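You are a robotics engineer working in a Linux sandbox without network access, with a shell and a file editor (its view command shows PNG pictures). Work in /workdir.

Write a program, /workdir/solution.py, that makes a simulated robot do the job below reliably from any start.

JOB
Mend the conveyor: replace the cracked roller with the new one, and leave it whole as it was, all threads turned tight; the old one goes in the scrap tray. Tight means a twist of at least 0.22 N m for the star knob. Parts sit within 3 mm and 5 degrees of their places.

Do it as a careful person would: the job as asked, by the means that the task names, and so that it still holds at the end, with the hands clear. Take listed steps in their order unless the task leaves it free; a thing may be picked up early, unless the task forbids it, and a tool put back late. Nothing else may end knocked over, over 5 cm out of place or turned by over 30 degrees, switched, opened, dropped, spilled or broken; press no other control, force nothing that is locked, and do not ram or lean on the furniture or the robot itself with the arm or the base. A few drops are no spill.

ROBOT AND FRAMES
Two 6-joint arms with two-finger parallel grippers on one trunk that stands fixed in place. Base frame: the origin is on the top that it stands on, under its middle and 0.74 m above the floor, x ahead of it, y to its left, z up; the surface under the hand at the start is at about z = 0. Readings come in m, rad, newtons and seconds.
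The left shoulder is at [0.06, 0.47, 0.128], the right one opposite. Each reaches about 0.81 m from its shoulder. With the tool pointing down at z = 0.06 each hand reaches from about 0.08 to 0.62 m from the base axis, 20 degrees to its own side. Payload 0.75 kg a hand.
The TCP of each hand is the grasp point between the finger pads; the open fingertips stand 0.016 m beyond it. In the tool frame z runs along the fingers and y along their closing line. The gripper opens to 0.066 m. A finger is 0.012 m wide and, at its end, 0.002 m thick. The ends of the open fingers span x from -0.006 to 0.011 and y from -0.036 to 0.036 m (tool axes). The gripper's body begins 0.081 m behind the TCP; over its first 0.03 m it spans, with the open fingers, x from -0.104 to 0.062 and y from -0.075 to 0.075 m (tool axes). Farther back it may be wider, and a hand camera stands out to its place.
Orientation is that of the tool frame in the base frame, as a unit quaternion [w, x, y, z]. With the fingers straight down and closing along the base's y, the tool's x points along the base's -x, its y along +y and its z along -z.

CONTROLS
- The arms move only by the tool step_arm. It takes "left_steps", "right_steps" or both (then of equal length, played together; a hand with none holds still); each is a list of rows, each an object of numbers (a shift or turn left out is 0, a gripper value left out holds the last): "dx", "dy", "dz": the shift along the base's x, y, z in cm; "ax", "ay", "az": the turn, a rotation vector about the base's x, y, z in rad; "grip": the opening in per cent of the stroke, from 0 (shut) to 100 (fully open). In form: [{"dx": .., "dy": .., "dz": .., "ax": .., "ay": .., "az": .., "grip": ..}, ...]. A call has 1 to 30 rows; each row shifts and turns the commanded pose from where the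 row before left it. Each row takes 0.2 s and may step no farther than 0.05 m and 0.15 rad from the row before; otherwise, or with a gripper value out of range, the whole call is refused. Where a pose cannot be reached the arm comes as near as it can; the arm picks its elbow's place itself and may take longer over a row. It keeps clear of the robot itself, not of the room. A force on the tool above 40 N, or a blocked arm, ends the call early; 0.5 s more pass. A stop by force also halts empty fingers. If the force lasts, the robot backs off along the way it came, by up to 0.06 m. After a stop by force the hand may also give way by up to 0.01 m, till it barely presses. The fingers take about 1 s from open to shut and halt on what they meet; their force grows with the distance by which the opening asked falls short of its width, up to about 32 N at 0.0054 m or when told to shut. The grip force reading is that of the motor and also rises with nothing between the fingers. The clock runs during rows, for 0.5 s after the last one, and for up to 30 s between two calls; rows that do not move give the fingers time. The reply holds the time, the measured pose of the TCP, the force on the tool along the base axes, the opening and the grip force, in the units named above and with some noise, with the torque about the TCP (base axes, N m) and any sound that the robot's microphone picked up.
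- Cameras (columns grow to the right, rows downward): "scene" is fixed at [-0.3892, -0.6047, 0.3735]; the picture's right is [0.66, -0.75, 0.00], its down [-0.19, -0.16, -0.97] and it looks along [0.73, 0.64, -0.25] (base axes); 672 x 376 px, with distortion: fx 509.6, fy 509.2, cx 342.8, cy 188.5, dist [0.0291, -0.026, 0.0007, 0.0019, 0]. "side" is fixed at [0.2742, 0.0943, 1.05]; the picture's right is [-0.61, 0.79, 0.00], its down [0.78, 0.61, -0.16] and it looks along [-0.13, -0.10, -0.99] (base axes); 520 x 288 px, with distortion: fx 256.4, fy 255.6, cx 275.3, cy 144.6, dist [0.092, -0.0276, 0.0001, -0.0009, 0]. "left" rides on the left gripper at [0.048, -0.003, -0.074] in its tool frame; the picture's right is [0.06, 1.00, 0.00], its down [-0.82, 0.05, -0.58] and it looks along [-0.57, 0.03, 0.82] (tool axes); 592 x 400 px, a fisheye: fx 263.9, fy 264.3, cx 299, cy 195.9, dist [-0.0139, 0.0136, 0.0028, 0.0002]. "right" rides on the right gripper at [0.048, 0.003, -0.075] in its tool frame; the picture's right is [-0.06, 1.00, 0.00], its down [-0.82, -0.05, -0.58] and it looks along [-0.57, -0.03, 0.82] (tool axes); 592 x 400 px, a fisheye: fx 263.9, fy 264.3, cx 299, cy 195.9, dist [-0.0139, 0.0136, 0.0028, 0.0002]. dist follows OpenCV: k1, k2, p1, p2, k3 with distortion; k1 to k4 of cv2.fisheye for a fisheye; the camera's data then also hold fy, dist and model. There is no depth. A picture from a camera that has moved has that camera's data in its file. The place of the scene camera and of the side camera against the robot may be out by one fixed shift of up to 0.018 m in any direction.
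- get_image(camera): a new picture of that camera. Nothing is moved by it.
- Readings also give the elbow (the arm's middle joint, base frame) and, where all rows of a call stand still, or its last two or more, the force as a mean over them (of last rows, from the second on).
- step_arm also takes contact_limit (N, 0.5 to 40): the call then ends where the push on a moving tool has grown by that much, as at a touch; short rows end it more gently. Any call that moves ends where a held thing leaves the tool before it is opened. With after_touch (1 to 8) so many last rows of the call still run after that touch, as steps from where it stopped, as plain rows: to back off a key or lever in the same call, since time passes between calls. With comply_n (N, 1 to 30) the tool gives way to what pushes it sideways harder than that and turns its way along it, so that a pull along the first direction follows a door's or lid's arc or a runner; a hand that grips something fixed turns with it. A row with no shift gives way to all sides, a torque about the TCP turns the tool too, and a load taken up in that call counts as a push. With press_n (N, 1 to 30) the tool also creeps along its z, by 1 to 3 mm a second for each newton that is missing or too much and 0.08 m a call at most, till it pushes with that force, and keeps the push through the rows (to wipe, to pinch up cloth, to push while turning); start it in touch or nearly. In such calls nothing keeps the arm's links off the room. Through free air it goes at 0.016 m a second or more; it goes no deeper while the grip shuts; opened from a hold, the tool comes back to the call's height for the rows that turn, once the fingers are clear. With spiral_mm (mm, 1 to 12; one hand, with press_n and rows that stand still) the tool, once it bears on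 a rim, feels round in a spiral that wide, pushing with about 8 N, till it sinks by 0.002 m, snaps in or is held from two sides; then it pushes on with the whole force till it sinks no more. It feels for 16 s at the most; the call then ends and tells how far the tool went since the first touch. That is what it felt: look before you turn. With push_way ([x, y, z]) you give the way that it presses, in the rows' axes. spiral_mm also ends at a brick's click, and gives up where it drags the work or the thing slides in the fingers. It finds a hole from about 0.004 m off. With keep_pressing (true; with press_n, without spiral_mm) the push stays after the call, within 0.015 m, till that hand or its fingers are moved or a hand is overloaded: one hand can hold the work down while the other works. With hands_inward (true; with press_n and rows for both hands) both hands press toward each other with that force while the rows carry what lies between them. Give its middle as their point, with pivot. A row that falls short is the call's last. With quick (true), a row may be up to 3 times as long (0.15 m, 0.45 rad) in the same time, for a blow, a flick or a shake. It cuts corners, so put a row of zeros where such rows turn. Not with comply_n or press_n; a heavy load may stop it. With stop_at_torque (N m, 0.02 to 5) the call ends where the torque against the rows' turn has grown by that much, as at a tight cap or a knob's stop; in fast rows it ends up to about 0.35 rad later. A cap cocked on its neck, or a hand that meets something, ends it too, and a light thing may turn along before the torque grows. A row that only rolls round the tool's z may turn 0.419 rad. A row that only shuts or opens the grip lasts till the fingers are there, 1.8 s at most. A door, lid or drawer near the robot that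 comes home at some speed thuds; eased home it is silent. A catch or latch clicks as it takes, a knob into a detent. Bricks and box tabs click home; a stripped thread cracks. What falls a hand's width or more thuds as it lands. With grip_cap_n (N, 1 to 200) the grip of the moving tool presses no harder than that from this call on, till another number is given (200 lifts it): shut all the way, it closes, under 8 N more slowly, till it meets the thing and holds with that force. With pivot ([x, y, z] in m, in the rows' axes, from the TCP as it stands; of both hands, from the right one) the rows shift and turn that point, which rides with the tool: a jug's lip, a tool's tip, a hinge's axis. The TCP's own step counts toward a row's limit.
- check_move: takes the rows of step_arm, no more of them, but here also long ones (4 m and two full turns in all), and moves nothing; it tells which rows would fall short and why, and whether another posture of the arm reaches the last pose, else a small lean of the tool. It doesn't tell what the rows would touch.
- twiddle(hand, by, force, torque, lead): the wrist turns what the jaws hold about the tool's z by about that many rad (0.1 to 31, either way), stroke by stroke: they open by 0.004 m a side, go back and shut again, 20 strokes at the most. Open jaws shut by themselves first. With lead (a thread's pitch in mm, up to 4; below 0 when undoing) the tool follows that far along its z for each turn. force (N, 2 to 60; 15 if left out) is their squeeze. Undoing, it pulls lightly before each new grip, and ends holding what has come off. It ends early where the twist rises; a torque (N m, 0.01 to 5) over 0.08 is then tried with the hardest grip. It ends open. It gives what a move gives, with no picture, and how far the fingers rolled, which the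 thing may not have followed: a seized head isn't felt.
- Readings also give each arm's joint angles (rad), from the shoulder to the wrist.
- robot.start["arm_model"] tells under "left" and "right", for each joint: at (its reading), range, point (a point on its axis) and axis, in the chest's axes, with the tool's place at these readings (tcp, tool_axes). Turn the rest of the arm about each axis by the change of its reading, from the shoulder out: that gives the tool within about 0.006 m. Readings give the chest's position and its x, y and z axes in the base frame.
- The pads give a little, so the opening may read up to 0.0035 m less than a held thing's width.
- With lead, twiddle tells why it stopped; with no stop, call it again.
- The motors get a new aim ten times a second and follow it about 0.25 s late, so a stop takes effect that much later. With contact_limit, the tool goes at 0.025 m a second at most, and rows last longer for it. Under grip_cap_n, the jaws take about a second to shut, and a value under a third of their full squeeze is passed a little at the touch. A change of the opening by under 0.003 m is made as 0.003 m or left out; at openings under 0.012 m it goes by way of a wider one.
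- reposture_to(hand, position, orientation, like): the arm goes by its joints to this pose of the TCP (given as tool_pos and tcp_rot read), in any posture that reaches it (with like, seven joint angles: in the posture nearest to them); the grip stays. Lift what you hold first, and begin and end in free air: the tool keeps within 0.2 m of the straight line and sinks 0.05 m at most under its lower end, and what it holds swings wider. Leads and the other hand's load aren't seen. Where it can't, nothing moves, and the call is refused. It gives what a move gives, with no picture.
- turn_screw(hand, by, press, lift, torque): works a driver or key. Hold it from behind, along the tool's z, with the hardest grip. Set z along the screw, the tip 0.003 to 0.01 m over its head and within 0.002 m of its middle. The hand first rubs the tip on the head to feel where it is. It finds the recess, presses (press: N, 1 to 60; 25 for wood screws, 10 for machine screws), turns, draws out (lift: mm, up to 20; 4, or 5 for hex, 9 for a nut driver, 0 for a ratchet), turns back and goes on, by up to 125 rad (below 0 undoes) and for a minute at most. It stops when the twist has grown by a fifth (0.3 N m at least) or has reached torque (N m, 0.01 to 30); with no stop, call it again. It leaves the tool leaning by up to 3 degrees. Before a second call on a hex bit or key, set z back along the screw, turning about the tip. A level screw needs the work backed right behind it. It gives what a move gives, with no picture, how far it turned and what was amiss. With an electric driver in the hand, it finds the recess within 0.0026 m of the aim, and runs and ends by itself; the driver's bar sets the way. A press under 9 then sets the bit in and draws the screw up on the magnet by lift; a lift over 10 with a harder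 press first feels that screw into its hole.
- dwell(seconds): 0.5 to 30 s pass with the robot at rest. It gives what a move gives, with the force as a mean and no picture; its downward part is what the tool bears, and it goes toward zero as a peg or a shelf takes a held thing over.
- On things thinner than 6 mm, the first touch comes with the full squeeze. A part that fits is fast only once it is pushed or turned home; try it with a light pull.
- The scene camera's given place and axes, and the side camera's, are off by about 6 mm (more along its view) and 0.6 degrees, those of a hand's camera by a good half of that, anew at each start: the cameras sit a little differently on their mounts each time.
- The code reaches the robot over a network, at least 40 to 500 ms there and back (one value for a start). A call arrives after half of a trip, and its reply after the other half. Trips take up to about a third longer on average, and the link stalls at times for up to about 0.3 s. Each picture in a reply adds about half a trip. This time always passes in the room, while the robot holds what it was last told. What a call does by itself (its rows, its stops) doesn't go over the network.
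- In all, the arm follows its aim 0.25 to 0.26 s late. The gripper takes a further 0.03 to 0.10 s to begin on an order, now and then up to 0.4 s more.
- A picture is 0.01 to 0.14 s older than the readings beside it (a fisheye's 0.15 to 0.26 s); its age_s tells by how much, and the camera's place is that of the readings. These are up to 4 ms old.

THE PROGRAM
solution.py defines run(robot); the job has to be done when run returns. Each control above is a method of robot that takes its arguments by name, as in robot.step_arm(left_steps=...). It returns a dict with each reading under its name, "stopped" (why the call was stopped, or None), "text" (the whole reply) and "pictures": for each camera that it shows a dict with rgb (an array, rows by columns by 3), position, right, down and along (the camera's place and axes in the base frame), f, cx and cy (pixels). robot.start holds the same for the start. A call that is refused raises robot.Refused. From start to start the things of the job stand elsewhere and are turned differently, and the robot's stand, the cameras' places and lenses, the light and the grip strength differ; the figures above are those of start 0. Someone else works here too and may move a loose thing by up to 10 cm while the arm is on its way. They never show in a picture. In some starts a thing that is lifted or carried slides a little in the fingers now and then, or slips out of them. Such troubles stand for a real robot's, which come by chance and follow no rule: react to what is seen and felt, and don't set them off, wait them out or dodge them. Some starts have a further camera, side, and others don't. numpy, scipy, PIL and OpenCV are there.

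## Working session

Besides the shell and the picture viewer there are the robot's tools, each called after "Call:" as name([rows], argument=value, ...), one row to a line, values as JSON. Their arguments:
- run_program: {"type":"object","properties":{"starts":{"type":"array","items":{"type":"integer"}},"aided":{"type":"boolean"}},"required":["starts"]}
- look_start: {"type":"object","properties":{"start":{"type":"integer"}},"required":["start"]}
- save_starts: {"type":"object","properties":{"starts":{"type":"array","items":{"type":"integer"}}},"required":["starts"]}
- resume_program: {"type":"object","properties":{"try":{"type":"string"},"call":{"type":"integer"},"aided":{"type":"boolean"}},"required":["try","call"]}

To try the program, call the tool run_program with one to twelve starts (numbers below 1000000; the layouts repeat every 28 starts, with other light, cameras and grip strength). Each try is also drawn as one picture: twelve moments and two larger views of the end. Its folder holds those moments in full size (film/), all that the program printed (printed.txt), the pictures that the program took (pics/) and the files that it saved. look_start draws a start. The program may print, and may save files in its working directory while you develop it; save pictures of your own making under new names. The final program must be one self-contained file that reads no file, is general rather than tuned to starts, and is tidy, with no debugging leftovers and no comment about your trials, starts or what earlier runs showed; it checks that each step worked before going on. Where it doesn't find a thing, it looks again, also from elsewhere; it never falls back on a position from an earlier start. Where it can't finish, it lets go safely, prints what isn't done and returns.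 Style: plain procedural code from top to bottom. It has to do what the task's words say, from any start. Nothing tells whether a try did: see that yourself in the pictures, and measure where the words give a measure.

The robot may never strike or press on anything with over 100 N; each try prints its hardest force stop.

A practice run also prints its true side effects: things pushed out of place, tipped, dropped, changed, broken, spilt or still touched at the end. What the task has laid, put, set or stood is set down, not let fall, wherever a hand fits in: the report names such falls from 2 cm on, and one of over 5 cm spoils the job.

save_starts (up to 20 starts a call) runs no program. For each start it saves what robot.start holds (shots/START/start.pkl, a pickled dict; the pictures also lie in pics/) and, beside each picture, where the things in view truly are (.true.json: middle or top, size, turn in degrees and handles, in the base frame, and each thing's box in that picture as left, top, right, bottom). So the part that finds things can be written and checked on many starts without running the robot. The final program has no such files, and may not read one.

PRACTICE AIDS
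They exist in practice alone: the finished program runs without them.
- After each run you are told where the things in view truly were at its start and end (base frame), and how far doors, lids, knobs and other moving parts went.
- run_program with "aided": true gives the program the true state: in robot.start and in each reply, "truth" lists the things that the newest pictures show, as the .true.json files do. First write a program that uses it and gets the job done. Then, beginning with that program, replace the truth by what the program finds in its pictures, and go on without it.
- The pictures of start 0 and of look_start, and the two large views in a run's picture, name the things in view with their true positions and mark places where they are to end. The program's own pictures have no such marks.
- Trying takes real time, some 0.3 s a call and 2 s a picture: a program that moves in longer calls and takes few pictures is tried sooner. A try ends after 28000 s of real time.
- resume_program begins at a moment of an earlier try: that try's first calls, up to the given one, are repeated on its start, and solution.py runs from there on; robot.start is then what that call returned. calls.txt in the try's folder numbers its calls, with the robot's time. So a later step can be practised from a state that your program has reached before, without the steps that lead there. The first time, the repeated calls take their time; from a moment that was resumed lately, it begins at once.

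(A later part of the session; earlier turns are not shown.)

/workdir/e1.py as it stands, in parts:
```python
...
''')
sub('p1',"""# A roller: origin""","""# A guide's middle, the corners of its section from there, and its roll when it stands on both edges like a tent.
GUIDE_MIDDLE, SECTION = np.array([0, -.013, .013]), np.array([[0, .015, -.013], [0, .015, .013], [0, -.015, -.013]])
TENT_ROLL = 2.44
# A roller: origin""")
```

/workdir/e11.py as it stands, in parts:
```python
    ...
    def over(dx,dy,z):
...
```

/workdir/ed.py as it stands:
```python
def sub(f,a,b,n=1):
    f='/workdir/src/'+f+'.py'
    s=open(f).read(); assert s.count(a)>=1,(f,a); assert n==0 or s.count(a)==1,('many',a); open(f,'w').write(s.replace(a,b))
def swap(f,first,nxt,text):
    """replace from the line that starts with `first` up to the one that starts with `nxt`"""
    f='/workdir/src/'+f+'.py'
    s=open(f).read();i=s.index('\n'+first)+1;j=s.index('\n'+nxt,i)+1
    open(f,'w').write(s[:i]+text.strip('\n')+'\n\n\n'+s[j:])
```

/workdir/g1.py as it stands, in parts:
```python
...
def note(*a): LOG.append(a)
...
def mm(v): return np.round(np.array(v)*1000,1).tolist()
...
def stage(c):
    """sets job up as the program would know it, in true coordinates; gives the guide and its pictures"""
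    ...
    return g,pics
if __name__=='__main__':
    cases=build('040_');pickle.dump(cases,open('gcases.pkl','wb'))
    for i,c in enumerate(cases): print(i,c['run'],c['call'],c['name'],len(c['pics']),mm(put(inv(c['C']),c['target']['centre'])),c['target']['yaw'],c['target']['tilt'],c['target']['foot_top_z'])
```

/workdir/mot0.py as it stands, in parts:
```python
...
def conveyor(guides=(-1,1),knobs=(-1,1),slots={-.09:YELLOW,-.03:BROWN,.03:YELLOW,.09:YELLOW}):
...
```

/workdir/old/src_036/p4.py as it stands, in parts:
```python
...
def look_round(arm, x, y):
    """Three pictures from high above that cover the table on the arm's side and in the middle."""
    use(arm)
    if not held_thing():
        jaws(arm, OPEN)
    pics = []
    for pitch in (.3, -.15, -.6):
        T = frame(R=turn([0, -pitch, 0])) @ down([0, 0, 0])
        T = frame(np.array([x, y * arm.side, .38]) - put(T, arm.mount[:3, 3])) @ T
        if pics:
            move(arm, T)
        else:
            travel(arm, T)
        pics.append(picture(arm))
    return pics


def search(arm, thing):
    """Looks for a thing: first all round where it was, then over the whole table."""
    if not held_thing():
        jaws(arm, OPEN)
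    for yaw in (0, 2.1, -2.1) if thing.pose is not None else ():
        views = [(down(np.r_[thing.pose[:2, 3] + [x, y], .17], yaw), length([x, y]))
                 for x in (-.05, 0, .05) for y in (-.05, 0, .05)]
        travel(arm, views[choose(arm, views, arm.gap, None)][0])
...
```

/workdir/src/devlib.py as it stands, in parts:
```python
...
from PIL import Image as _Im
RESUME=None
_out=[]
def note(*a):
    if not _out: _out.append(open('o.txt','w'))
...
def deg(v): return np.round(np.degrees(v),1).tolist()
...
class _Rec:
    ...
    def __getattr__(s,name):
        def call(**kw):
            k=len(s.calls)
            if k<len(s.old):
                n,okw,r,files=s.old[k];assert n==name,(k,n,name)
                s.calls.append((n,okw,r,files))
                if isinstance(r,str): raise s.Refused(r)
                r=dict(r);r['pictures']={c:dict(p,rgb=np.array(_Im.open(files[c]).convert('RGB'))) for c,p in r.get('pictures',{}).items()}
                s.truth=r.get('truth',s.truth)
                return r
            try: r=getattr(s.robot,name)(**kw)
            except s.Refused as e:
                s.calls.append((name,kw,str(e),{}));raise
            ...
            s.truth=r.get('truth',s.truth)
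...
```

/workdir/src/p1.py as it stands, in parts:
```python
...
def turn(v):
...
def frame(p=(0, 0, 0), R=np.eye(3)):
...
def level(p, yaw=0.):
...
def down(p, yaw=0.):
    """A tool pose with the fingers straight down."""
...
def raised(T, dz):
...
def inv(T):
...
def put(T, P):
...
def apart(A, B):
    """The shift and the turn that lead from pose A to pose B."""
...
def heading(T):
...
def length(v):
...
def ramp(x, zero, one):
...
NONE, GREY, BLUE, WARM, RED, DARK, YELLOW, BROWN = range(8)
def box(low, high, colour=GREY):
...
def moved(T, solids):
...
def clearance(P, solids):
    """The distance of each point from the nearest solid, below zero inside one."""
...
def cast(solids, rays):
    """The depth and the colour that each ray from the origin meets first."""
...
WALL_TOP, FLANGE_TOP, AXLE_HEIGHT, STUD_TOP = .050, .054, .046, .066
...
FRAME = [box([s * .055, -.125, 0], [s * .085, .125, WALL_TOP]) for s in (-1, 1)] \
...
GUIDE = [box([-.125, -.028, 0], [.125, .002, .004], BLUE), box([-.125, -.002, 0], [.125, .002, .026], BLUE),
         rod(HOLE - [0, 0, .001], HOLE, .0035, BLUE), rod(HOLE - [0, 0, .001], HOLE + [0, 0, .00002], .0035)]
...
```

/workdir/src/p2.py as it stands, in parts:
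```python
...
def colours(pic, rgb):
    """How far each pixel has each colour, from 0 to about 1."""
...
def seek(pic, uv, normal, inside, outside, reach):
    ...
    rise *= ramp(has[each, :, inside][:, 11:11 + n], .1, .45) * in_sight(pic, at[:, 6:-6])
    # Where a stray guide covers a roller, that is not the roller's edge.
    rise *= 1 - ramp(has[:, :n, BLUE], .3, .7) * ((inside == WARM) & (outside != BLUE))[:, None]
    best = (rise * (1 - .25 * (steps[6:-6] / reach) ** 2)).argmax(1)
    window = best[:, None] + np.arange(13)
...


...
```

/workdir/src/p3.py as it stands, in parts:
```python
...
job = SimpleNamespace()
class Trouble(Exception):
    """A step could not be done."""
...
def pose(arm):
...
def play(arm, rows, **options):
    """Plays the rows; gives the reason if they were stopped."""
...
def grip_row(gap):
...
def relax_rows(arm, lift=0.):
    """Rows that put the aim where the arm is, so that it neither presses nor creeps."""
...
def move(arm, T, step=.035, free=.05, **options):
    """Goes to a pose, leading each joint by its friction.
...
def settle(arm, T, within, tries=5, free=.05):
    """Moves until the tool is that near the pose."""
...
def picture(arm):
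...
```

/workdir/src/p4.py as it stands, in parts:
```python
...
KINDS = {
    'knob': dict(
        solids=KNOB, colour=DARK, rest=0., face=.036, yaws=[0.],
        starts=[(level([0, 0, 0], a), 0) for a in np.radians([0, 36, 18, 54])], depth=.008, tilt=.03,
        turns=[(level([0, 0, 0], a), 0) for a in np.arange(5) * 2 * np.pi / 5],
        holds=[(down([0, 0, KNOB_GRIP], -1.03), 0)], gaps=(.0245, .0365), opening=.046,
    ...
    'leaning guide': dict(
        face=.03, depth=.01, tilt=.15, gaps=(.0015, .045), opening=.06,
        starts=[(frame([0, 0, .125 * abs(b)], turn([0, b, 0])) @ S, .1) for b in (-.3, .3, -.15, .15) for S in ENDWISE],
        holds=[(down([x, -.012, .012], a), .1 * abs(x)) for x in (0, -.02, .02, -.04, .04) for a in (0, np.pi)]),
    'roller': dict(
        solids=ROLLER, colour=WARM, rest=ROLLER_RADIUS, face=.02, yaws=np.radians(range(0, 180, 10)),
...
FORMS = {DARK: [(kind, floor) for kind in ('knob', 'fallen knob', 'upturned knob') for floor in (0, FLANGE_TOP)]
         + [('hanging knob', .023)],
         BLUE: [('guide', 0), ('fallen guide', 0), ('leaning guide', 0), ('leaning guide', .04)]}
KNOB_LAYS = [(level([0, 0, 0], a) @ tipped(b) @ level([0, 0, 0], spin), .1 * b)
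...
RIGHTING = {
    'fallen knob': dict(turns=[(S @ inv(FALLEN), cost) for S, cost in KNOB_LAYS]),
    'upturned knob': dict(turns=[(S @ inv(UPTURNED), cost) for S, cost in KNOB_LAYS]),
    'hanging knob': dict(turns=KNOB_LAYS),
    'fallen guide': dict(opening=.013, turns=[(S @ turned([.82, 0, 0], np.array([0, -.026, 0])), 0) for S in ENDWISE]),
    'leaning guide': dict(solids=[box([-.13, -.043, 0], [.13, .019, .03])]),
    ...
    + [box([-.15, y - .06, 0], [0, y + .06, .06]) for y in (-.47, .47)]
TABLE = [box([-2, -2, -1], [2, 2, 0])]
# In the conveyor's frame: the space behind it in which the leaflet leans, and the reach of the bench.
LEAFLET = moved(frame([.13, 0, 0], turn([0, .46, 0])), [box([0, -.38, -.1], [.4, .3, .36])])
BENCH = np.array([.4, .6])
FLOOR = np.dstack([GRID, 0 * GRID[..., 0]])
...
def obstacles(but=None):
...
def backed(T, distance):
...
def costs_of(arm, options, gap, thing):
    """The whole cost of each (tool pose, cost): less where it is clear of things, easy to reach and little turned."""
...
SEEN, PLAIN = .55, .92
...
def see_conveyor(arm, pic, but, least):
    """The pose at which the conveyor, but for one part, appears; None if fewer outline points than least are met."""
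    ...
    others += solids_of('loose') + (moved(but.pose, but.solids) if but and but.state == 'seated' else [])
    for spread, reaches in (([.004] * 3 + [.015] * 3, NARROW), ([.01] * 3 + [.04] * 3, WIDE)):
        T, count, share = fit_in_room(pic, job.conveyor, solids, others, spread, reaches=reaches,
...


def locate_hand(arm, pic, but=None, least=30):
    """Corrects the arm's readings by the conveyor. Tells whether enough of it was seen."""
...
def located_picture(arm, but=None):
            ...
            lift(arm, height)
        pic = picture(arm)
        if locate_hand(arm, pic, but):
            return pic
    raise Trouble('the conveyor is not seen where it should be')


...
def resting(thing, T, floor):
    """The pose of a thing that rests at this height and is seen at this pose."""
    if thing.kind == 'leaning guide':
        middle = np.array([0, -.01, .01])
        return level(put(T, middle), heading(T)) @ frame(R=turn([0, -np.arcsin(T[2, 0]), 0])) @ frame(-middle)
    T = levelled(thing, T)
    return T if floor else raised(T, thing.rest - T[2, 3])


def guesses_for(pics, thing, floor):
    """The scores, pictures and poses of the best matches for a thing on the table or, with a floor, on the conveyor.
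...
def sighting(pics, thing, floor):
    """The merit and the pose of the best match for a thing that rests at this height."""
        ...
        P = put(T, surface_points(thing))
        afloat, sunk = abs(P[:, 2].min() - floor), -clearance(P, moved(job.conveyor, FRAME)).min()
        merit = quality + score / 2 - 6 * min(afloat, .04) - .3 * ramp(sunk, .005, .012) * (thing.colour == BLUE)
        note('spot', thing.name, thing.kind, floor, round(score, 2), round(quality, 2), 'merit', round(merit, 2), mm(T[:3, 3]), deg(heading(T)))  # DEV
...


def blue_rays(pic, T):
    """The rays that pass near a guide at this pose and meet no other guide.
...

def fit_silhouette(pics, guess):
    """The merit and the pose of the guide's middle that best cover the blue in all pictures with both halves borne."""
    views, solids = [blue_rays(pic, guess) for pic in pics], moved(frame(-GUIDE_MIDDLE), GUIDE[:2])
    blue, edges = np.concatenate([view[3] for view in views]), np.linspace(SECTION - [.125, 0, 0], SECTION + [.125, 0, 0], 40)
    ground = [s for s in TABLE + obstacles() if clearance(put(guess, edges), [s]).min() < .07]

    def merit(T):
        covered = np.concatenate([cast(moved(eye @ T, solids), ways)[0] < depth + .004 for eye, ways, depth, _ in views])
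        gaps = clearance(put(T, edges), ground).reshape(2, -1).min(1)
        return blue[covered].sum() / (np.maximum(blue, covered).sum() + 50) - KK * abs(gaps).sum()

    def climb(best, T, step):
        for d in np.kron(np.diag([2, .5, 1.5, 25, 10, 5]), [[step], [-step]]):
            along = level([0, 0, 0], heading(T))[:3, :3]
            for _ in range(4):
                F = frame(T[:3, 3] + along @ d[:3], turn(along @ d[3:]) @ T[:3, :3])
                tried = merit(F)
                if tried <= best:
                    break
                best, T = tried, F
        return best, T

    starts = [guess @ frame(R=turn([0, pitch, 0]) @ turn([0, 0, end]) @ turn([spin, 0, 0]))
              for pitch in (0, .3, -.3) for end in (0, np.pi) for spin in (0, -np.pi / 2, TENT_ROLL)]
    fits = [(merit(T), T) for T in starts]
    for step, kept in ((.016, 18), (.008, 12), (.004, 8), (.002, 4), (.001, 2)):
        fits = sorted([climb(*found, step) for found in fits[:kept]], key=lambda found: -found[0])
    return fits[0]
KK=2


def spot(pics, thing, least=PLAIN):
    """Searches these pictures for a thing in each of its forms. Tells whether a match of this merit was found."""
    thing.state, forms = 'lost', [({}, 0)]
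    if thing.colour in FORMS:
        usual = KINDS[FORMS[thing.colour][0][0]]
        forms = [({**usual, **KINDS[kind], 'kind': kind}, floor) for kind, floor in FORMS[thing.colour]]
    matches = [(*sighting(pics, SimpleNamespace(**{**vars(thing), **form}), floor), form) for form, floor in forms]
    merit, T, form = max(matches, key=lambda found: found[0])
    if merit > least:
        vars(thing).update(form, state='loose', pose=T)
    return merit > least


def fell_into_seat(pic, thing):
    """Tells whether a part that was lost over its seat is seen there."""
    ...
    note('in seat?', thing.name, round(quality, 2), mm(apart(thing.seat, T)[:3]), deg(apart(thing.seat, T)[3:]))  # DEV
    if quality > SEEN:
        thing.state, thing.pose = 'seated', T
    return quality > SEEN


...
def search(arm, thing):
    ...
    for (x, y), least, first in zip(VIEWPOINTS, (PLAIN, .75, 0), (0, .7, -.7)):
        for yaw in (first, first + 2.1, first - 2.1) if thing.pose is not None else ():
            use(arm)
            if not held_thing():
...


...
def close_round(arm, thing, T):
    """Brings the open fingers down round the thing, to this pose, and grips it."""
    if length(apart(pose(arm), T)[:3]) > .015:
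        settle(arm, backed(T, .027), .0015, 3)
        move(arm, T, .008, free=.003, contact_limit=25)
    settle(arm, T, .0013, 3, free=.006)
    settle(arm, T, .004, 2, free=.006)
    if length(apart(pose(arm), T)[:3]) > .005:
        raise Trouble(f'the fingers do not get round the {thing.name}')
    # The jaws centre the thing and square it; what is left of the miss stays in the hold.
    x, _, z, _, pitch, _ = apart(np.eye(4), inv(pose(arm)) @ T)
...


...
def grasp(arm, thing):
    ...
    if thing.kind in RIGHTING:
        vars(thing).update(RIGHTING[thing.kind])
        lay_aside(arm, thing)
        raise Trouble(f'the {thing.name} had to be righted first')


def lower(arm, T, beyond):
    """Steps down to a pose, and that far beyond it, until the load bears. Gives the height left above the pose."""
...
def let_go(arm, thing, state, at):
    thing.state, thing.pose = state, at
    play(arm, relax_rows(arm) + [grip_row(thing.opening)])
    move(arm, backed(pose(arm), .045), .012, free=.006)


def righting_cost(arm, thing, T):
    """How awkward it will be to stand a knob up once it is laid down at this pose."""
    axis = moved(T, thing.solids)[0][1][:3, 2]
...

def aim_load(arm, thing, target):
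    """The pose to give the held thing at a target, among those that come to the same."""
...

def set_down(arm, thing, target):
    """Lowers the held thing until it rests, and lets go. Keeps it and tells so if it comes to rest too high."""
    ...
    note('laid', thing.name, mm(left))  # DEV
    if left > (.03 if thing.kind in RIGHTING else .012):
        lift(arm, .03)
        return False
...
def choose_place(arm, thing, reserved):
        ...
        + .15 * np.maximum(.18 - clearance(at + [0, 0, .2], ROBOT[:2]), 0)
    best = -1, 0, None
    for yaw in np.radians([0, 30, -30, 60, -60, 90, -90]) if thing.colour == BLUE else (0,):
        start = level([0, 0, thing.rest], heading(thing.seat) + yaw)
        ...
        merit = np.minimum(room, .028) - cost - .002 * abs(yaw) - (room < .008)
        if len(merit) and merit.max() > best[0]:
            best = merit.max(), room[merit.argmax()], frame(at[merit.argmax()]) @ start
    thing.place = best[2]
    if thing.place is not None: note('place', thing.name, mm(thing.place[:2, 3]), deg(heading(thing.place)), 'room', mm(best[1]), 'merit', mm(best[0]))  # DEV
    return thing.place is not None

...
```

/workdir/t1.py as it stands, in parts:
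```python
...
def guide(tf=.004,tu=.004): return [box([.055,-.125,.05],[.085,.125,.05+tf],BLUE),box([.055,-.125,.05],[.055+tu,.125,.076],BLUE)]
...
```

View /workdir/v/m.png

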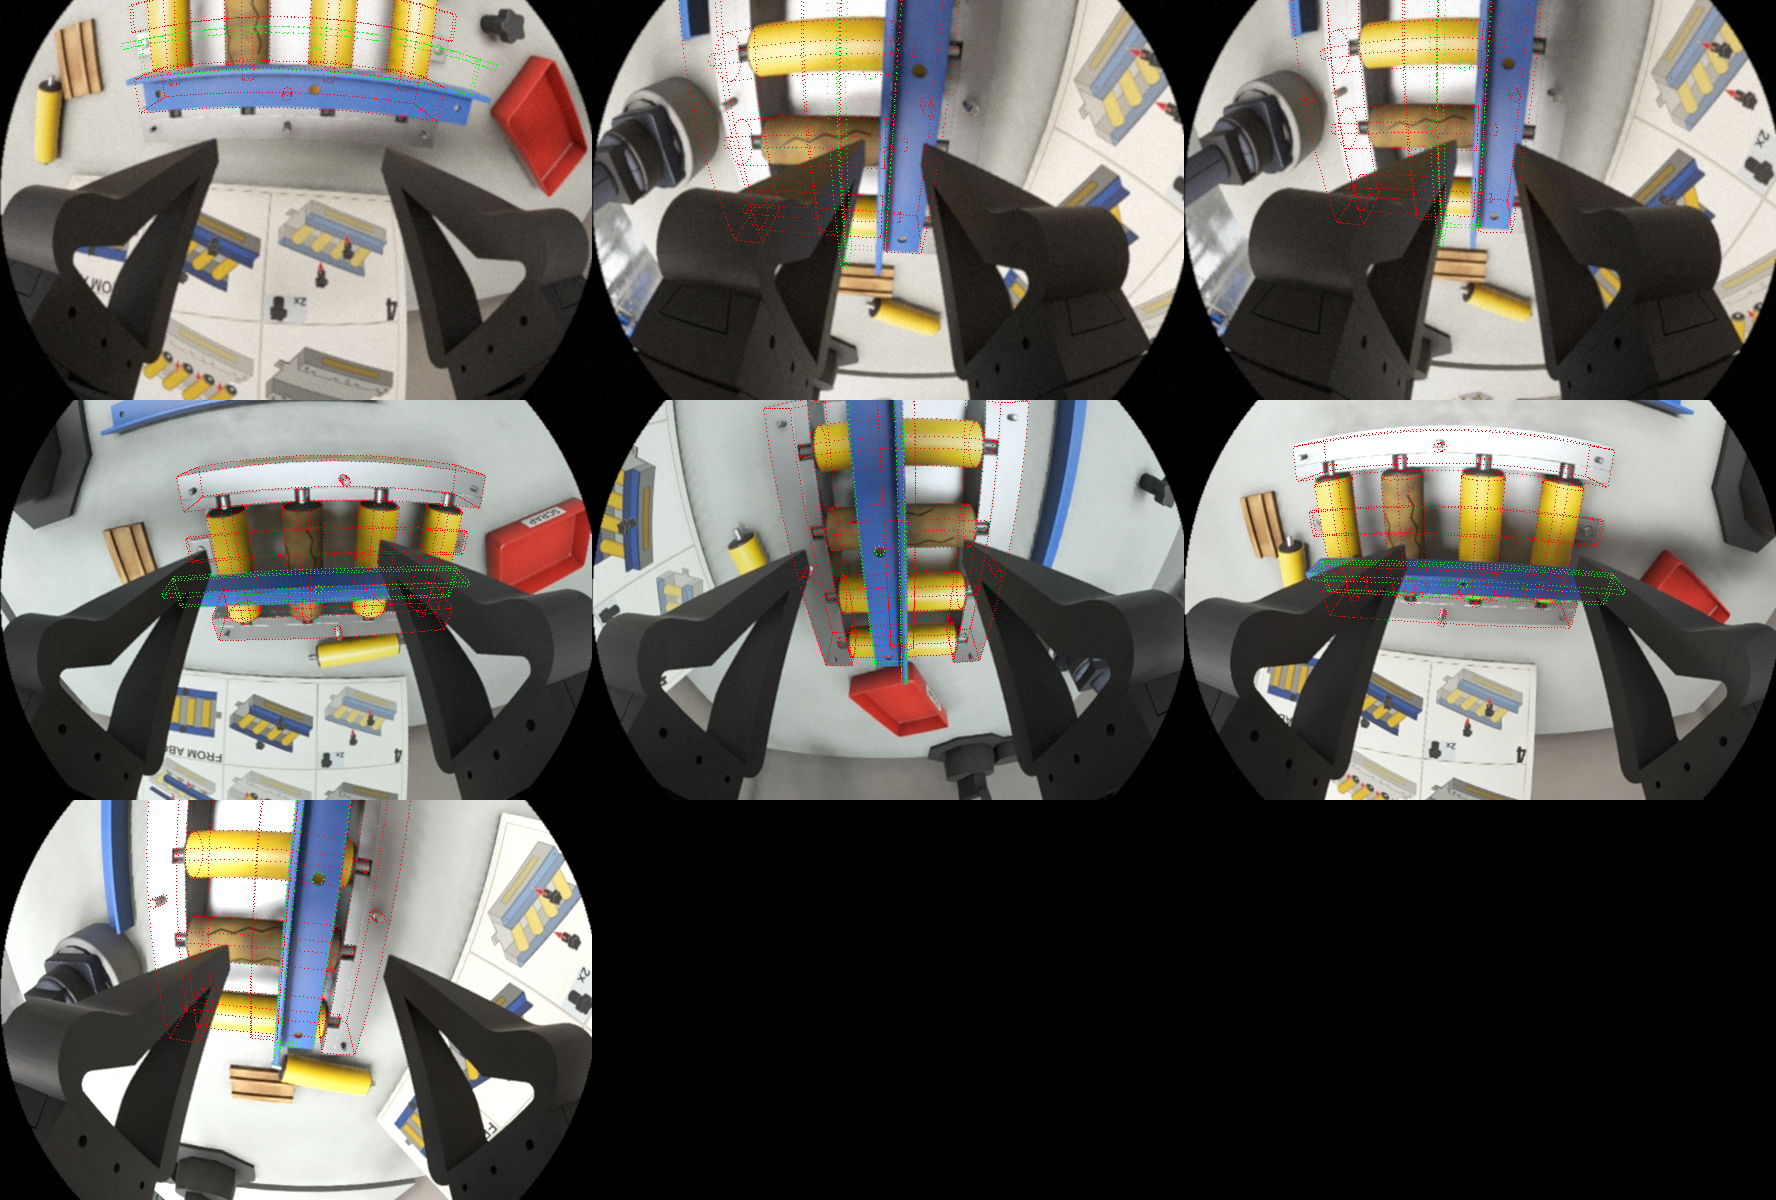

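```bash
cd /workdir; awk '$1>=284 && $1<=318' runs/040_start6/o.txt | grep -vE "settle|spot .* merit (-|0\.[0-8])" | cut -c1-170 | head -40
```

```text
284 672.4 choose 4 of 9 cost 0.006 room 109.5 stretch 360.2 lean [0.0, 0.0]
285 673.4 travel left cost 0.0 [[55.0, 177.0, 171.3], [53.0, 190.7, 170.0]]
287 676.8 spot near guide guide 0 0.82 0.97 merit 1.38 [53.0, 191.8, 1.8] -87.8
287 676.8 spot near guide fallen guide 0 0.7 0.72 merit 1.06 [25.3, 190.5, 3.9] 92.3
287 676.8 spot near guide leaning guide 0 0.76 0.86 merit 1.23 [53.0, 192.3, 3.4] -87.8
287 676.8 FOUND near guide guide loose [-123.5, 172.3, 0.0] [([-171.1, 179.9, 13.0], 0, None), ([-137.9, 185.9, 13.0], 0, None)]
287 676.8 RECOVERED near guide
287 676.8 choose 1 of 2 cost 0.006 room 23.1 stretch 310.3 lean [0.0, 0.0]
288 693.3 travel left cost 0.0 [[52.9, 190.2, 170.3], [-9.3, 175.3, 114.0]]
290 696.8 look far guide 1.0 [2.0, -1.0, -0.1] [-0.2, -1.3, -0.0] False
290 696.8   hole [0.88, 0.5]
290 696.8 choose 1 of 2 cost 0.0 room 21.5 stretch 310.3 lean [0.0, 0.0]
292 700.2 travel left cost 0.0 [[-8.8, 176.3, 111.9], [-7.5, 174.8, 90.0]]
295 702.7 look far guide 1.0 [0.3, -0.8, 0.0] [-0.6, -0.3, -0.1] False
295 702.7   hole [0.71, 0.25]
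295 702.7 choose 1 of 2 cost 0.0 room 21.3 stretch 310.7 lean [0.0, 0.0]
298 707.9 grasped far guide 3.2 33.2
300 710.7 travel left cost 0.6 [[-7.0, 173.6, 150.0], [238.7, 12.4, 150.0]]
303 717.7 INJECT drop far guide leg 1 of 3 [55.7, 1.8, 121.8] 91.7
303 717.7 TROUBLE injected
306 722.7 choose 4 of 9 cost 0.006 room 91.1 stretch 523.0 lean [0.0, 0.0]
307 723.7 travel left cost 0.0 [[236.8, 13.5, 198.3], [237.0, 26.8, 170.0]]
310 728.4 locate left 199 1.0 [28.4, 2.0, 3.4] [1.2, -1.4, 3.4] at [76.0, 8.5, 168.4] roll -1.1
310 728.4 in seat? far guide 0.68 [-1.5, -0.1, -0.6] [-0.5, 0.1, -0.1]
310 728.4 FOUND far guide guide seated [55.5, -0.1, 49.4] [([38.3, 23.6, 74.0], 0, None), ([-137.9, 185.9, 13.0], 0, None)]
311 734.7 choose 1 of 2 cost 0.048 room 1.0 stretch 500.7 lean [-0.1, -0.5]
312 735.7 travel left cost 0.0 [[257.4, 33.4, 171.3], [237.3, 13.4, 123.5]]
314 739.2 locate FAILED 152 0.48
314 739.2 locate FAILED 174 0.56
316 742.2 locate FAILED 163 0.49
316 742.2 locate FAILED 175 0.55
318 744.7 locate FAILED 162 0.46
318 744.7 locate FAILED 195 0.57
318 744.7 TROUBLE the conveyor is not seen where it should be
```

```bash
cd /workdir; python3 - <<'E'
from ed import *
sub('p2',"""    # Where a stray guide covers a roller, that is not the roller's edge.
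    rise *= 1 - ramp(has[:, :n, BLUE], .3, .7) * ((inside == WARM) & (outside != BLUE))[:, None]
""","")
sub('p4',"""    for spread, reaches in (([.004] * 3""","""    if any(t.colour == BLUE and t.state == 'lost' for t in job.things):
        # A stray guide may cover the rollers' ends, so all that is near anything blue is left out.
        blue = cv2.dilate(np.uint8(colours(pic, pic['image'])[..., BLUE] > .5), np.ones((25, 25)))
        pic = dict(pic, sight=pic['sight'] * (1 - blue))
    for spread, reaches in (([.004] * 3""")
E
cat > g6.py <<'E'
exec(open('g1.py').read().split("if __name__")[0])
cases=pickle.load(open('gcases.pkl','rb'))
for i,c in enumerate(cases):
    if length(put(inv(c['C']),c['target']['centre'])[:2])>.26: continue
    g,pics=stage(c);S=job.conveyor@inv(c['C']);o=[]
    for p,(_,K) in zip(pics,c['pics']):
        see_conveyor(job.active,dict(p,frame=S@K['frame']),None,100)
        o.append('%s %s %s'%(int(p['located']),job.seen,np.round(mm((p['frame']@inv(K['mount']))[:3,3]-(S@K['frame']@inv(K['mount']))[:3,3])).astype(int).tolist()))
    print(i,np.round(mm(put(inv(c['C']),c['target']['centre']))).tolist(),' | '.join(o).replace('np.float64',''))
E
python3 g6.py
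```

```text
0 [-63.0, -15.0, 73.0] 0 (94, (0.98)) [0, 0, 0] | 1 (128, (0.98)) [0, -2, 2] | 0 (51, (0.82)) [0, 0, 0]
1 [-172.0, -140.0, 13.0] 0 (74, (0.95)) [0, 0, 0] | 1 (122, (0.95)) [4, -1, 0] | 0 (115, (0.44)) [0, 0, 0]
8 [-185.0, -170.0, 16.0] 1 (107, (0.78)) [0, 0, -1] | 0 (44, (0.8)) [0, 0, 0] | 0 (0, 0.0) [0, 0, 0]
9 [-148.0, -40.0, 15.0] 1 (241, (0.83)) [1, 0, 4] | 1 (124, (0.82)) [-2, 1, -1] | 0 (34, (0.85)) [0, 0, 0]
10 [-193.0, -140.0, 13.0] 1 (115, (0.83)) [1, 0, 0] | 0 (47, (0.78)) [0, 0, 0] | 0 (0, 0.0) [0, 0, 0]
11 [-114.0, -59.0, 13.0] 1 (217, (0.81)) [0, -1, 0] | 1 (183, (0.82)) [-2, 1, 0]
12 [-111.0, -42.0, 13.0] 1 (101, (0.93)) [0, 0, 1] | 1 (147, (0.88)) [-3, 1, -1]
13 [-197.0, -29.0, 15.0] 1 (248, (0.93)) [3, 1, 0] | 1 (112, (0.89)) [-3, 1, 2] | 0 (35, (0.9)) [0, 0, 0]
14 [-210.0, -43.0, 15.0] 1 (243, (0.94)) [3, 0, -1] | 1 (107, (0.86)) [-1, 0, 0] | 0 (18, (0.9)) [0, 0, 0]
15 [-218.0, -43.0, 15.0] 1 (228, (0.93)) [2, -1, 0] | 0 (89, (0.86)) [0, 0, 0] | 0 (24, (0.75)) [0, 0, 0]
16 [-214.0, -43.0, 15.0] 1 (234, (0.92)) [0, 0, 0] | 0 (82, (0.81)) [0, 0, 0] | 0 (32, (0.82)) [0, 0, 0]
17 [-220.0, -42.0, 15.0] 1 (234, (0.92)) [0, 0, 0] | 0 (83, (0.83)) [0, 0, 0] | 0 (23, (0.77)) [0, 0, 0]
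18 [-214.0, -43.0, 15.0] 1 (235, (0.93)) [0, 0, 1] | 0 (94, (0.9)) [0, 0, 0] | 0 (10, (0.71)) [0, 0, 0]
19 [-214.0, -42.0, 15.0] 1 (236, (0.93)) [0, 0, 0] | 1 (103, (0.89)) [-5, 2, 2] | 0 (30, (0.91)) [0, 0, 0]
20 [-130.0, -65.0, 13.0] 1 (214, (0.85)) [1, -1, 0] | 1 (160, (0.89)) [-2, 1, 0] | 0 (88, (0.98)) [0, 0, 0]
21 [-131.0, -65.0, 13.0] 1 (216, (0.86)) [2, -1, 0]
22 [68.0, 0.0, 63.0] 1 (143, (0.98)) [0, 0, 0] | 1 (103, (0.96)) [0, 0, -1] | 0 (28, (0.33)) [0, 0, 0]
23 [12.0, -20.0, 74.0] 1 (135, (0.79)) [0, 0, 0] | 1 (195, (0.88)) [-1, 1, 1]
24 [-212.0, -72.0, 13.0] 1 (210, (0.9)) [4, -1, -2] | 1 (117, (0.8)) [-1, 0, 0] | 0 (39, (0.87)) [0, 0, 0]
25 [-156.0, -89.0, 13.0] 1 (183, (0.93)) [0, 1, 0] | 0 (72, (0.87)) [0, 0, 0] | 0 (0, 0.0) [0, 0, 0]
26 [-117.0, -49.0, 13.0] 1 (213, (0.82)) [0, 0, 0] | 1 (162, (0.87)) [0, 0, 1] | 0 (70, (0.91)) [0, 0, 0]
27 [-128.0, -22.0, 3.0] 1 (252, (0.85)) [0, 0, 1] | 1 (158, (0.84)) [0, 0, -1] | 1 (239, (0.93)) [0, 0, 0]
30 [-226.0, -123.0, 13.0] 1 (177, (0.84)) [2, 7, 0] | 0 (0, 0.0) [0, 0, 0] | 0 (0, 0.0) [0, 0, 0]
32 [-52.0, 0.0, 70.0] 1 (160, (0.89)) [0, -4, -2] | 1 (139, (0.88)) [-2, -4, -3]
35 [-39.0, -192.0, 43.0] 1 (112, (0.74)) [0, 0, -1] | 0 (39, (1.0)) [0, 0, 0]
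38 [-33.0, -175.0, 51.0] 1 (126, (0.67)) [0, -1, 1] | 1 (133, (0.85)) [0, 0, 0] | 1 (108, (0.96)) [2, -2, 0]
45 [136.0, -153.0, 3.0] 1 (169, (0.84)) [7, -1, 1] | 0 (39, (0.93)) [0, 0, 0] | 0 (19, (0.79)) [0, 0, 0]
46 [-33.0, -8.0, 76.0] 0 (55, (0.93)) [0, 0, 0] | 1 (152, (0.97)) [0, 0, 1] | 1 (118, (0.94)) [0, -1, 0]
47 [-158.0, -74.0, 15.0] 1 (112, (0.85)) [0, 2, 0] | 0 (53, (0.75)) [0, 0, 0] | 0 (16, (0.84)) [0, 0, 0]
48 [-168.0, -63.0, 15.0] 1 (120, (0.86)) [0, 1, 0] | 0 (63, (0.78)) [0, 0, 0] | 0 (22, (0.79)) [0, 0, 0]
49 [-165.0, -63.0, 15.0] 1 (112, (0.85)) [0, 0, 3] | 0 (63, (0.78)) [0, 0, 0] | 0 (22, (0.85)) [0, 0, 0]
50 [-166.0, -66.0, 15.0] 1 (122, (0.88)) [0, 0, 0] | 0 (65, (0.79)) [0, 0, 0] | 0 (21, (0.75)) [0, 0, 0]
51 [-163.0, -62.0, 15.0] 1 (116, (0.88)) [0, -1, 3] | 0 (69, (0.82)) [0, 0, 0] | 0 (24, (0.8)) [0, 0, 0]
52 [-211.0, -74.0, 13.0] 1 (209, (0.83)) [3, 4, 0] | 0 (41, (0.76)) [0, 0, 0] | 0 (0, 0.0) [0, 0, 0]
53 [-111.0, -43.0, 15.0] 1 (229, (0.73)) [-2, -4, 1] | 1 (166, (0.86)) [0, 2, 1] | 0 (80, (0.82)) [0, 0, 0]
54 [-225.0, -66.0, 15.0] 1 (188, (0.83)) [2, 2, -1] | 0 (82, (0.8)) [0, 0, 0] | 0 (23, (0.79)) [0, 0, 0]
55 [-151.0, -68.0, 15.0] 1 (179, (0.88)) [2, -1, 1] | 0 (95, (0.8)) [0, 0, 0] | 0 (26, (0.81)) [0, 0, 0]
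56 [-163.0, -64.0, 15.0] 1 (184, (0.88)) [0, 0, 0] | 0 (79, (0.81)) [0, 0, 0] | 0 (23, (0.77)) [0, 0, 0]
57 [-162.0, -62.0, 15.0] 1 (187, (0.88)) [0, 0, 1] | 0 (78, (0.78)) [0, 0, 0] | 0 (21, (0.75)) [0, 0, 0]
58 [-161.0, -65.0, 15.0] 1 (186, (0.9)) [0, 0, 0] | 0 (84, (0.8)) [0, 0, 0] | 0 (25, (0.76)) [0, 0, 0]
59 [-156.0, -62.0, 15.0] 1 (191, (0.91)) [0, 0, 1] | 0 (81, (0.79)) [0, 0, 0] | 0 (26, (0.79)) [0, 0, 0]
60 [-114.0, 118.0, 13.0] 0 (49, (0.94)) [0, 0, 0] | 1 (101, (0.93)) [-6, -1, -2]
61 [60.0, -5.0, 74.0] 1 (243, (0.98)) [-1, -1, 0] | 0 (95, (0.9)) [0, 0, 0] | 0 (11, (1.0)) [0, 0, 0]
63 [-138.0, 186.0, 13.0] 0 (63, (0.97)) [0, 0, 0] | 0 (11, (0.85)) [0, 0, 0] | 0 (0, 0.0) [0, 0, 0]
64 [38.0, 24.0, 74.0] 1 (116, (1.0)) [0, 7, 0] | 0 (70, (0.54)) [0, 0, 0] | 0 (76, (0.55)) [0, 0, 0]
65 [-132.0, 156.0, 13.0] 0 (67, (0.38)) [0, 0, 0] | 0 (51, (0.47)) [0, 0, 0] | 0 (0, 0.0) [0, 0, 0]
66 [-154.0, 86.0, 13.0] 0 (89, (0.91)) [0, 0, 0] | 1 (144, (0.98)) [2, -3, -1] | 1 (196, (0.72)) [-2, 1, 1]
67 [28.0, 16.0, 74.0] 1 (196, (0.93)) [-2, 1, 1] | 1 (100, (0.9)) [2, -2, 0]
68 [-211.0, 115.0, 13.0] 1 (183, (0.94)) [-2, 3, 0] | 1 (114, (0.8)) [1, -3, 0] | 0 (41, (0.95)) [0, 0, 0]
69 [-38.0, -4.0, 76.0] 1 (125, (0.92)) [2, 1, 1] | 1 (112, (0.97)) [1, 1, 1] | 1 (188, (0.98)) [2, 1, 0]
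70 [-171.0, 102.0, 13.0] 1 (116, (0.98)) [0, 2, 1] | 0 (43, (1.0)) [0, 0, 0] | 0 (0, 0.0) [0, 0, 0]
71 [68.0, -3.0, 63.0] 1 (175, (1.0)) [0, 0, -2] | 1 (108, (1.0)) [0, -2, 0]
```

```bash
cd /workdir; cat > e2.py <<'E'
from ed import *
sub('p4',"""        afloat, sunk = abs(P[:, 2].min() - floor), -clearance(P, moved(job.conveyor, FRAME)).min()
""","""        afloat, sunk = abs(P[:, 2].min() - floor), -clearance(P, moved(job.conveyor, BED)).min()
""")
sub('p4',"""TABLE = [box([-2, -2, -1], [2, 2, 0])]
# In the conveyor's frame: the space behind it in which the leaflet leans, and the reach of the bench.
""","""TABLE = [box([-2, -2, -1], [2, 2, 0])]
# In the conveyor's frame: its bulk, the space behind it in which the leaflet leans, and the reach of the bench.
BED = [box([-.085, -.125, -.1], [.085, .125, WALL_TOP])]
""")
swap('p4','def fit_silhouette','def spot','''
def fit_silhouette(pics, guess):
    """The merit and the pose of a guide's middle at which it best covers the blue and both its halves are borne."""
    views, solids = [blue_rays(pic, guess) for pic in pics], moved(frame(-GUIDE_MIDDLE), GUIDE[:2])
    blue = np.concatenate([view[3] for view in views])
    ground = [s for s in TABLE + obstacles() if clearance(put(guess, GUIDE_EDGES), [s]).min() < .07]

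    def merit(T):
        covered = np.concatenate([cast(moved(eye @ T, solids), ways)[0] < far + .004 for eye, ways, far, _ in views])
        gaps = clearance(put(T, GUIDE_EDGES), ground).reshape(2, -1).min(1)
        return blue[covered].sum() / (np.maximum(blue, covered).sum() + 50) - 2 * abs(gaps).sum()

    def climb(best, T, step):
        axes = turn([0, 0, heading(T)])
        for d in np.kron(np.diag([2, .5, 1.5, 25, 10, 5]), [[step], [-step]]):
            for _ in range(4):
                F = frame(T[:3, 3] + axes @ d[:3], turn(axes @ d[3:]) @ T[:3, :3])
                tried = merit(F)
                if tried <= best:
                    break
                best, T = tried, F
        return best, T

    starts = [guess @ frame(R=turn([0, pitch, 0]) @ turn([0, 0, end]) @ turn([spin, 0, 0]))
              for pitch in (0, .3, -.3) for end in (0, np.pi) for spin in (0, -np.pi / 2, TENT_ROLL)]
    fits = [(merit(T), T) for T in starts]
    for step, kept in ((.016, 18), (.008, 12), (.004, 8), (.002, 4), (.001, 2)):
        fits = sorted([climb(*found, step) for found in fits[:kept]], key=lambda found: -found[0])
    return fits[0]


def as_kind(thing, kind):
    """A copy of a knob or guide in one of its forms."""
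    usual = KINDS[FORMS[thing.colour][0][0]]
    return SimpleNamespace(**{**vars(thing), **usual, **KINDS[kind], 'kind': kind})


def lies_raised(pics, guide):
    """Tells whether these pictures from several sides show a lost guide lying on something."""
    fits = [fit_silhouette(pics, T @ frame(GUIDE_MIDDLE))
            for floor in (0, FLANGE_TOP) for _, _, T in guesses_for(pics, as_kind(guide, 'guide'), floor)[:2]]
    merit, T = max(fits, key=lambda found: found[0], default=(0, None))
    if fits: note('silhouette', len(pics), round(merit, 2), mm(put(inv(job.conveyor), T[:3, 3])), 'tilt', deg(np.arccos(T[2, 2])), 'pitch', deg(np.arcsin(T[2, 0])))  # DEV
    if merit < .6 or T[2, 3] < .021:
        return False
    vars(guide).update(vars(as_kind(guide, 'leaning guide')), state='loose')
    guide.pose = resting(guide, T @ frame(-GUIDE_MIDDLE), 0)
    return True
''')
swap('p4','def spot','def fell_into_seat','''
def spot(pics, thing, least=PLAIN):
    """Searches these pictures for a thing in each of its forms. Tells whether a match of this merit was found."""
    thing.state = 'lost'
    forms = [(as_kind(thing, kind), floor) for kind, floor in FORMS.get(thing.colour, [])] or [(thing, 0)]
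    merit, T, form = max([(*sighting(pics, form, floor), form) for form, floor in forms], key=lambda found: found[0])
    if merit > least:
        vars(thing).update(vars(form), state='loose', pose=T)
    return merit > least
''')
sub('p4',"""    if quality > SEEN:
        thing.state, thing.pose = 'seated', T
    return quality > SEEN
""","""    if quality > (.8 if thing.colour == BLUE else SEEN):
        thing.state, thing.pose = 'seated', T
    return thing.state == 'seated'
""")
sub('p4',"""        for yaw in (first, first + 2.1, first - 2.1) if thing.pose is not None else ():
""","""        pics, located = [], []
        for yaw in (first, first + 2.1, first - 2.1) if thing.pose is not None else ():
""")
sub('p4',"""            pic = picture(arm)
            if (locate_hand(arm, pic, least=100) and fell_into_seat(pic, thing)) or spot([pic], thing, least):
                return
""","""            pics.append(picture(arm))
            if locate_hand(arm, pics[-1], least=70):
                located.append(pics[-1])
                if fell_into_seat(pics[-1], thing):
                    return
            if thing.colour != BLUE and spot(pics[-1:], thing, least):
                return
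        # One picture alone does not tell how high a guide lies.
        if thing.colour == BLUE and (lies_raised(located, thing) or spot(pics, thing, least)):
            return
""")
sub('p4',"""        middle = np.array([0, -.01, .01])
        return level(put(T, middle), heading(T)) @ frame(R=turn([0, -np.arcsin(T[2, 0]), 0])) @ frame(-middle)
""","""        pitched = frame(R=turn([0, -np.arcsin(T[2, 0]), 0]))
        return level(put(T, GUIDE_MIDDLE), heading(T)) @ pitched @ frame(-GUIDE_MIDDLE)
""")
sub('p4',"""        face=.03, depth=.01, tilt=.15, gaps=(.0015, .045), opening=.06,
""","""        face=.03, depth=.01, tilt=.15, gaps=(.0015, .045), opening=.054,
""")
sub('p4',"""        holds=[(down([x, -.012, .012], a), .1 * abs(x)) for x in (0, -.02, .02, -.04, .04) for a in (0, np.pi)]),
""","""        holds=[(down([x, -.013, .014], a), .2 * abs(x)) for x in np.linspace(-.05, .05, 11) for a in (0, np.pi)]),
""")
sub('p4',"""('leaning guide', 0), ('leaning guide', .04)]}""","""('leaning guide', 0)]}""")
sub('p1',"""# A guide's middle, the corners of its section from there, and its roll when it stands on both edges like a tent.
GUIDE_MIDDLE, SECTION = np.array([0, -.013, .013]), np.array([[0, .015, -.013], [0, .015, .013], [0, -.015, -.013]])
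TENT_ROLL = 2.44
""","""# A guide that stands on both its edges like a tent, in a frame on the table under its ridge.
TENT_ROLL = 2.44
TENTED = frame([0, .0015, .0212], turn([TENT_ROLL, 0, 0]))
# A guide's middle, and points along its long edges as counted from there.
GUIDE_MIDDLE = np.array([0, -.013, .013])
GUIDE_EDGES = np.array([[x, y, z] for x in np.linspace(-.125, .125, 40)
                        for y, z in ((.015, -.013), (.015, .013), (-.015, -.013))])
""")
# feeling down
sub('p4','''    if length(apart(pose(arm), T)[:3]) > .015:
        settle(arm, backed(T, .027), .0015, 3)
        move(arm, T, .008, free=.003, contact_limit=25)
    settle(arm, T, .0013, 3, free=.006)
    settle(arm, T, .004, 2, free=.006)
    if length(apart(pose(arm), T)[:3]) > .005:
        raise Trouble(f'the fingers do not get round the {thing.name}')
''','''    if thing.kind in ('leaning guide', 'tented guide'):
        # The fingertips go down until they bear on what it lies on.
        settle(arm, raised(T, .032), .0015, 3)
        lower(arm, T, .003)
    else:
        if length(apart(pose(arm), T)[:3]) > .015:
            settle(arm, backed(T, .027), .0015, 3)
            move(arm, T, .008, free=.003, contact_limit=25)
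        settle(arm, T, .0013, 3, free=.006)
        settle(arm, T, .004, 2, free=.006)
        if length(apart(pose(arm), T)[:3]) > .005:
            raise Trouble(f'the fingers do not get round the {thing.name}')
''')
sub('p4',"""        vars(thing).update(RIGHTING[thing.kind])
""","""        vars(thing).update(RIGHTING[thing.kind], place=None)
""")
sub('p4',"""    play(arm, relax_rows(arm) + [grip_row(thing.opening)])
    move(arm, backed(pose(arm), .045), .012, free=.006)
""","""    play(arm, relax_rows(arm) + [grip_row(thing.opening)])
    if thing.kind == 'fallen guide':
        # Drawn off level, the upper finger tips it over.
        move(arm, frame(pose(arm)[:3, 2] * [-.03, -.03, 0]) @ pose(arm), .006, free=.003)
    move(arm, backed(pose(arm), .045), .012, free=.006)
""")
swap('p4','def aim_load','def set_down','''
def lay_costs(arm, thing, target):
    """The cost of each of the poses that come to the same for the held thing at a target."""
    ways = [(target @ S @ inv(thing.in_hand), cost + righting_cost(arm, thing, target @ S)) for S, cost in thing.turns]
    return costs_of(arm, ways, thing.opening, thing)


def aim_load(arm, thing, target):
    c = lay_costs(arm, thing, target); note('aim', c.argmin(), 'of', len(c), 'cost', round(c.min(), 3), 'room', mm(job.room[c.argmin()]))  # DEV
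    return target @ thing.turns[lay_costs(arm, thing, target).argmin()][0]
''')
sub('p4',"""    if left > (.03 if thing.kind in RIGHTING else .012):
""","""    if left > (.03 if thing.kind in RIGHTING and thing.kind != 'fallen guide' else .012):
""")
sub('p4',"""    best = -1, 0, None
    for yaw in np.radians([0, 30""","""    places, held = [], thing.state == 'held'
    for yaw in np.radians([0, 30""")
sub('p4',"""        if len(merit) and merit.max() > best[0]:
            best = merit.max(), room[merit.argmax()], frame(at[merit.argmax()]) @ start
    thing.place = best[2]
    if thing.place is not None: note('place', thing.name, mm(thing.place[:2, 3]), deg(heading(thing.place)), 'room', mm(best[1]), 'merit', mm(best[0]))  # DEV
""","""        # For a thing that is in the hand, several places are weighed by how the hand would get there.
        for _ in range(8 if held else 1):
            if merit.max(initial=-1) > -1:
                place = frame(at[merit.argmax()]) @ start
                places.append((merit.max() - (lay_costs(arm, thing, place).min() if held else 0), place))
                merit[length(at - at[merit.argmax()]) < .05] = -1
    thing.place = max(places, key=lambda found: found[0], default=(0, None))[1]
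    if thing.place is not None: note('place', thing.name, mm(thing.place[:2, 3]), deg(heading(thing.place)), 'merit', mm(max(p[0] for p in places)), len(places))  # DEV
""")
sub('devlib',"""            k=len(s.calls)
""","""            k=len(s.calls)
            assert _time.time()-s.t0<CAP,'time cap'
""")
sub('devlib',"RESUME=None\n","RESUME=None\nCAP=globals().get('CAP',1200)\n")
E
python3 e2.py; sed -n '/^def choose_place/,/^def reserve_place/p' src/p4.py
```

```text
def choose_place(arm, thing, reserved):
    """Finds a bare place on the table for a part, easy to reach and with room round it; tells whether there is one."""
    solids = obstacles(thing) + moved(job.conveyor, LEAFLET) + [s for t in reserved for s in moved(t.place, t.solids)]
    local, reach = put(inv(job.conveyor), FLOOR)[..., :2], length(GRID - arm.shoulder[:2])
    free = job.bare & (abs(local) < BENCH - [.03, .05]).all(-1) & (abs(local) > [.085, .125]).any(-1)
    for height in (.003, ROLLER_RADIUS):
        free &= clearance(FLOOR + [0, 0, height], solids) > .001
    free = cv2.distanceTransform(free.astype(np.uint8), cv2.DIST_L2, 5) * CELL
    cells = np.argwhere((free > .01) & (reach > .2) & (reach < .55))
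    at = FLOOR[tuple(cells.T)]
    above = np.min([clearance(at + [0, 0, z], solids) - r for z, r in ((.12, .04), (.17, .09), (.27, .09))], 0)
    cost = .02 * length(at - thing.seat[:3, 3]) + .2 * np.maximum(abs(reach[tuple(cells.T)] - .38) - .12, 0) \
        + .15 * np.maximum(.18 - clearance(at + [0, 0, .2], ROBOT[:2]), 0)
    places, held = [], thing.state == 'held'
    for yaw in np.radians([0, 30, -30, 60, -60, 90, -90]) if thing.colour == BLUE else (0,):
        start = level([0, 0, thing.rest], heading(thing.seat) + yaw)
        offsets = np.unique(np.round(put(start, footprint(thing))[:, :2] / CELL).astype(int), axis=0)
        index = np.clip(cells[:, None] + offsets, 0, np.array(free.shape) - 1)
        room = np.minimum(free[index[..., 0], index[..., 1]].min(1), above)
        merit = np.minimum(room, .028) - cost - .002 * abs(yaw) - (room < .008)
        # For a thing that is in the hand, several places are weighed by how the hand would get there.
        for _ in range(8 if held else 1):
            if merit.max(initial=-1) > -1:
                place = frame(at[merit.argmax()]) @ start
                places.append((merit.max() - (lay_costs(arm, thing, place).min() if held else 0), place))
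                merit[length(at - at[merit.argmax()]) < .05] = -1
    thing.place = max(places, key=lambda found: found[0], default=(0, None))[1]
    if thing.place is not None: note('place', thing.name, mm(thing.place[:2, 3]), deg(heading(thing.place)), 'merit', mm(max(p[0] for p in places)), len(places))  # DEV
    return thing.place is not None


def reserve_place(arm, thing):
```

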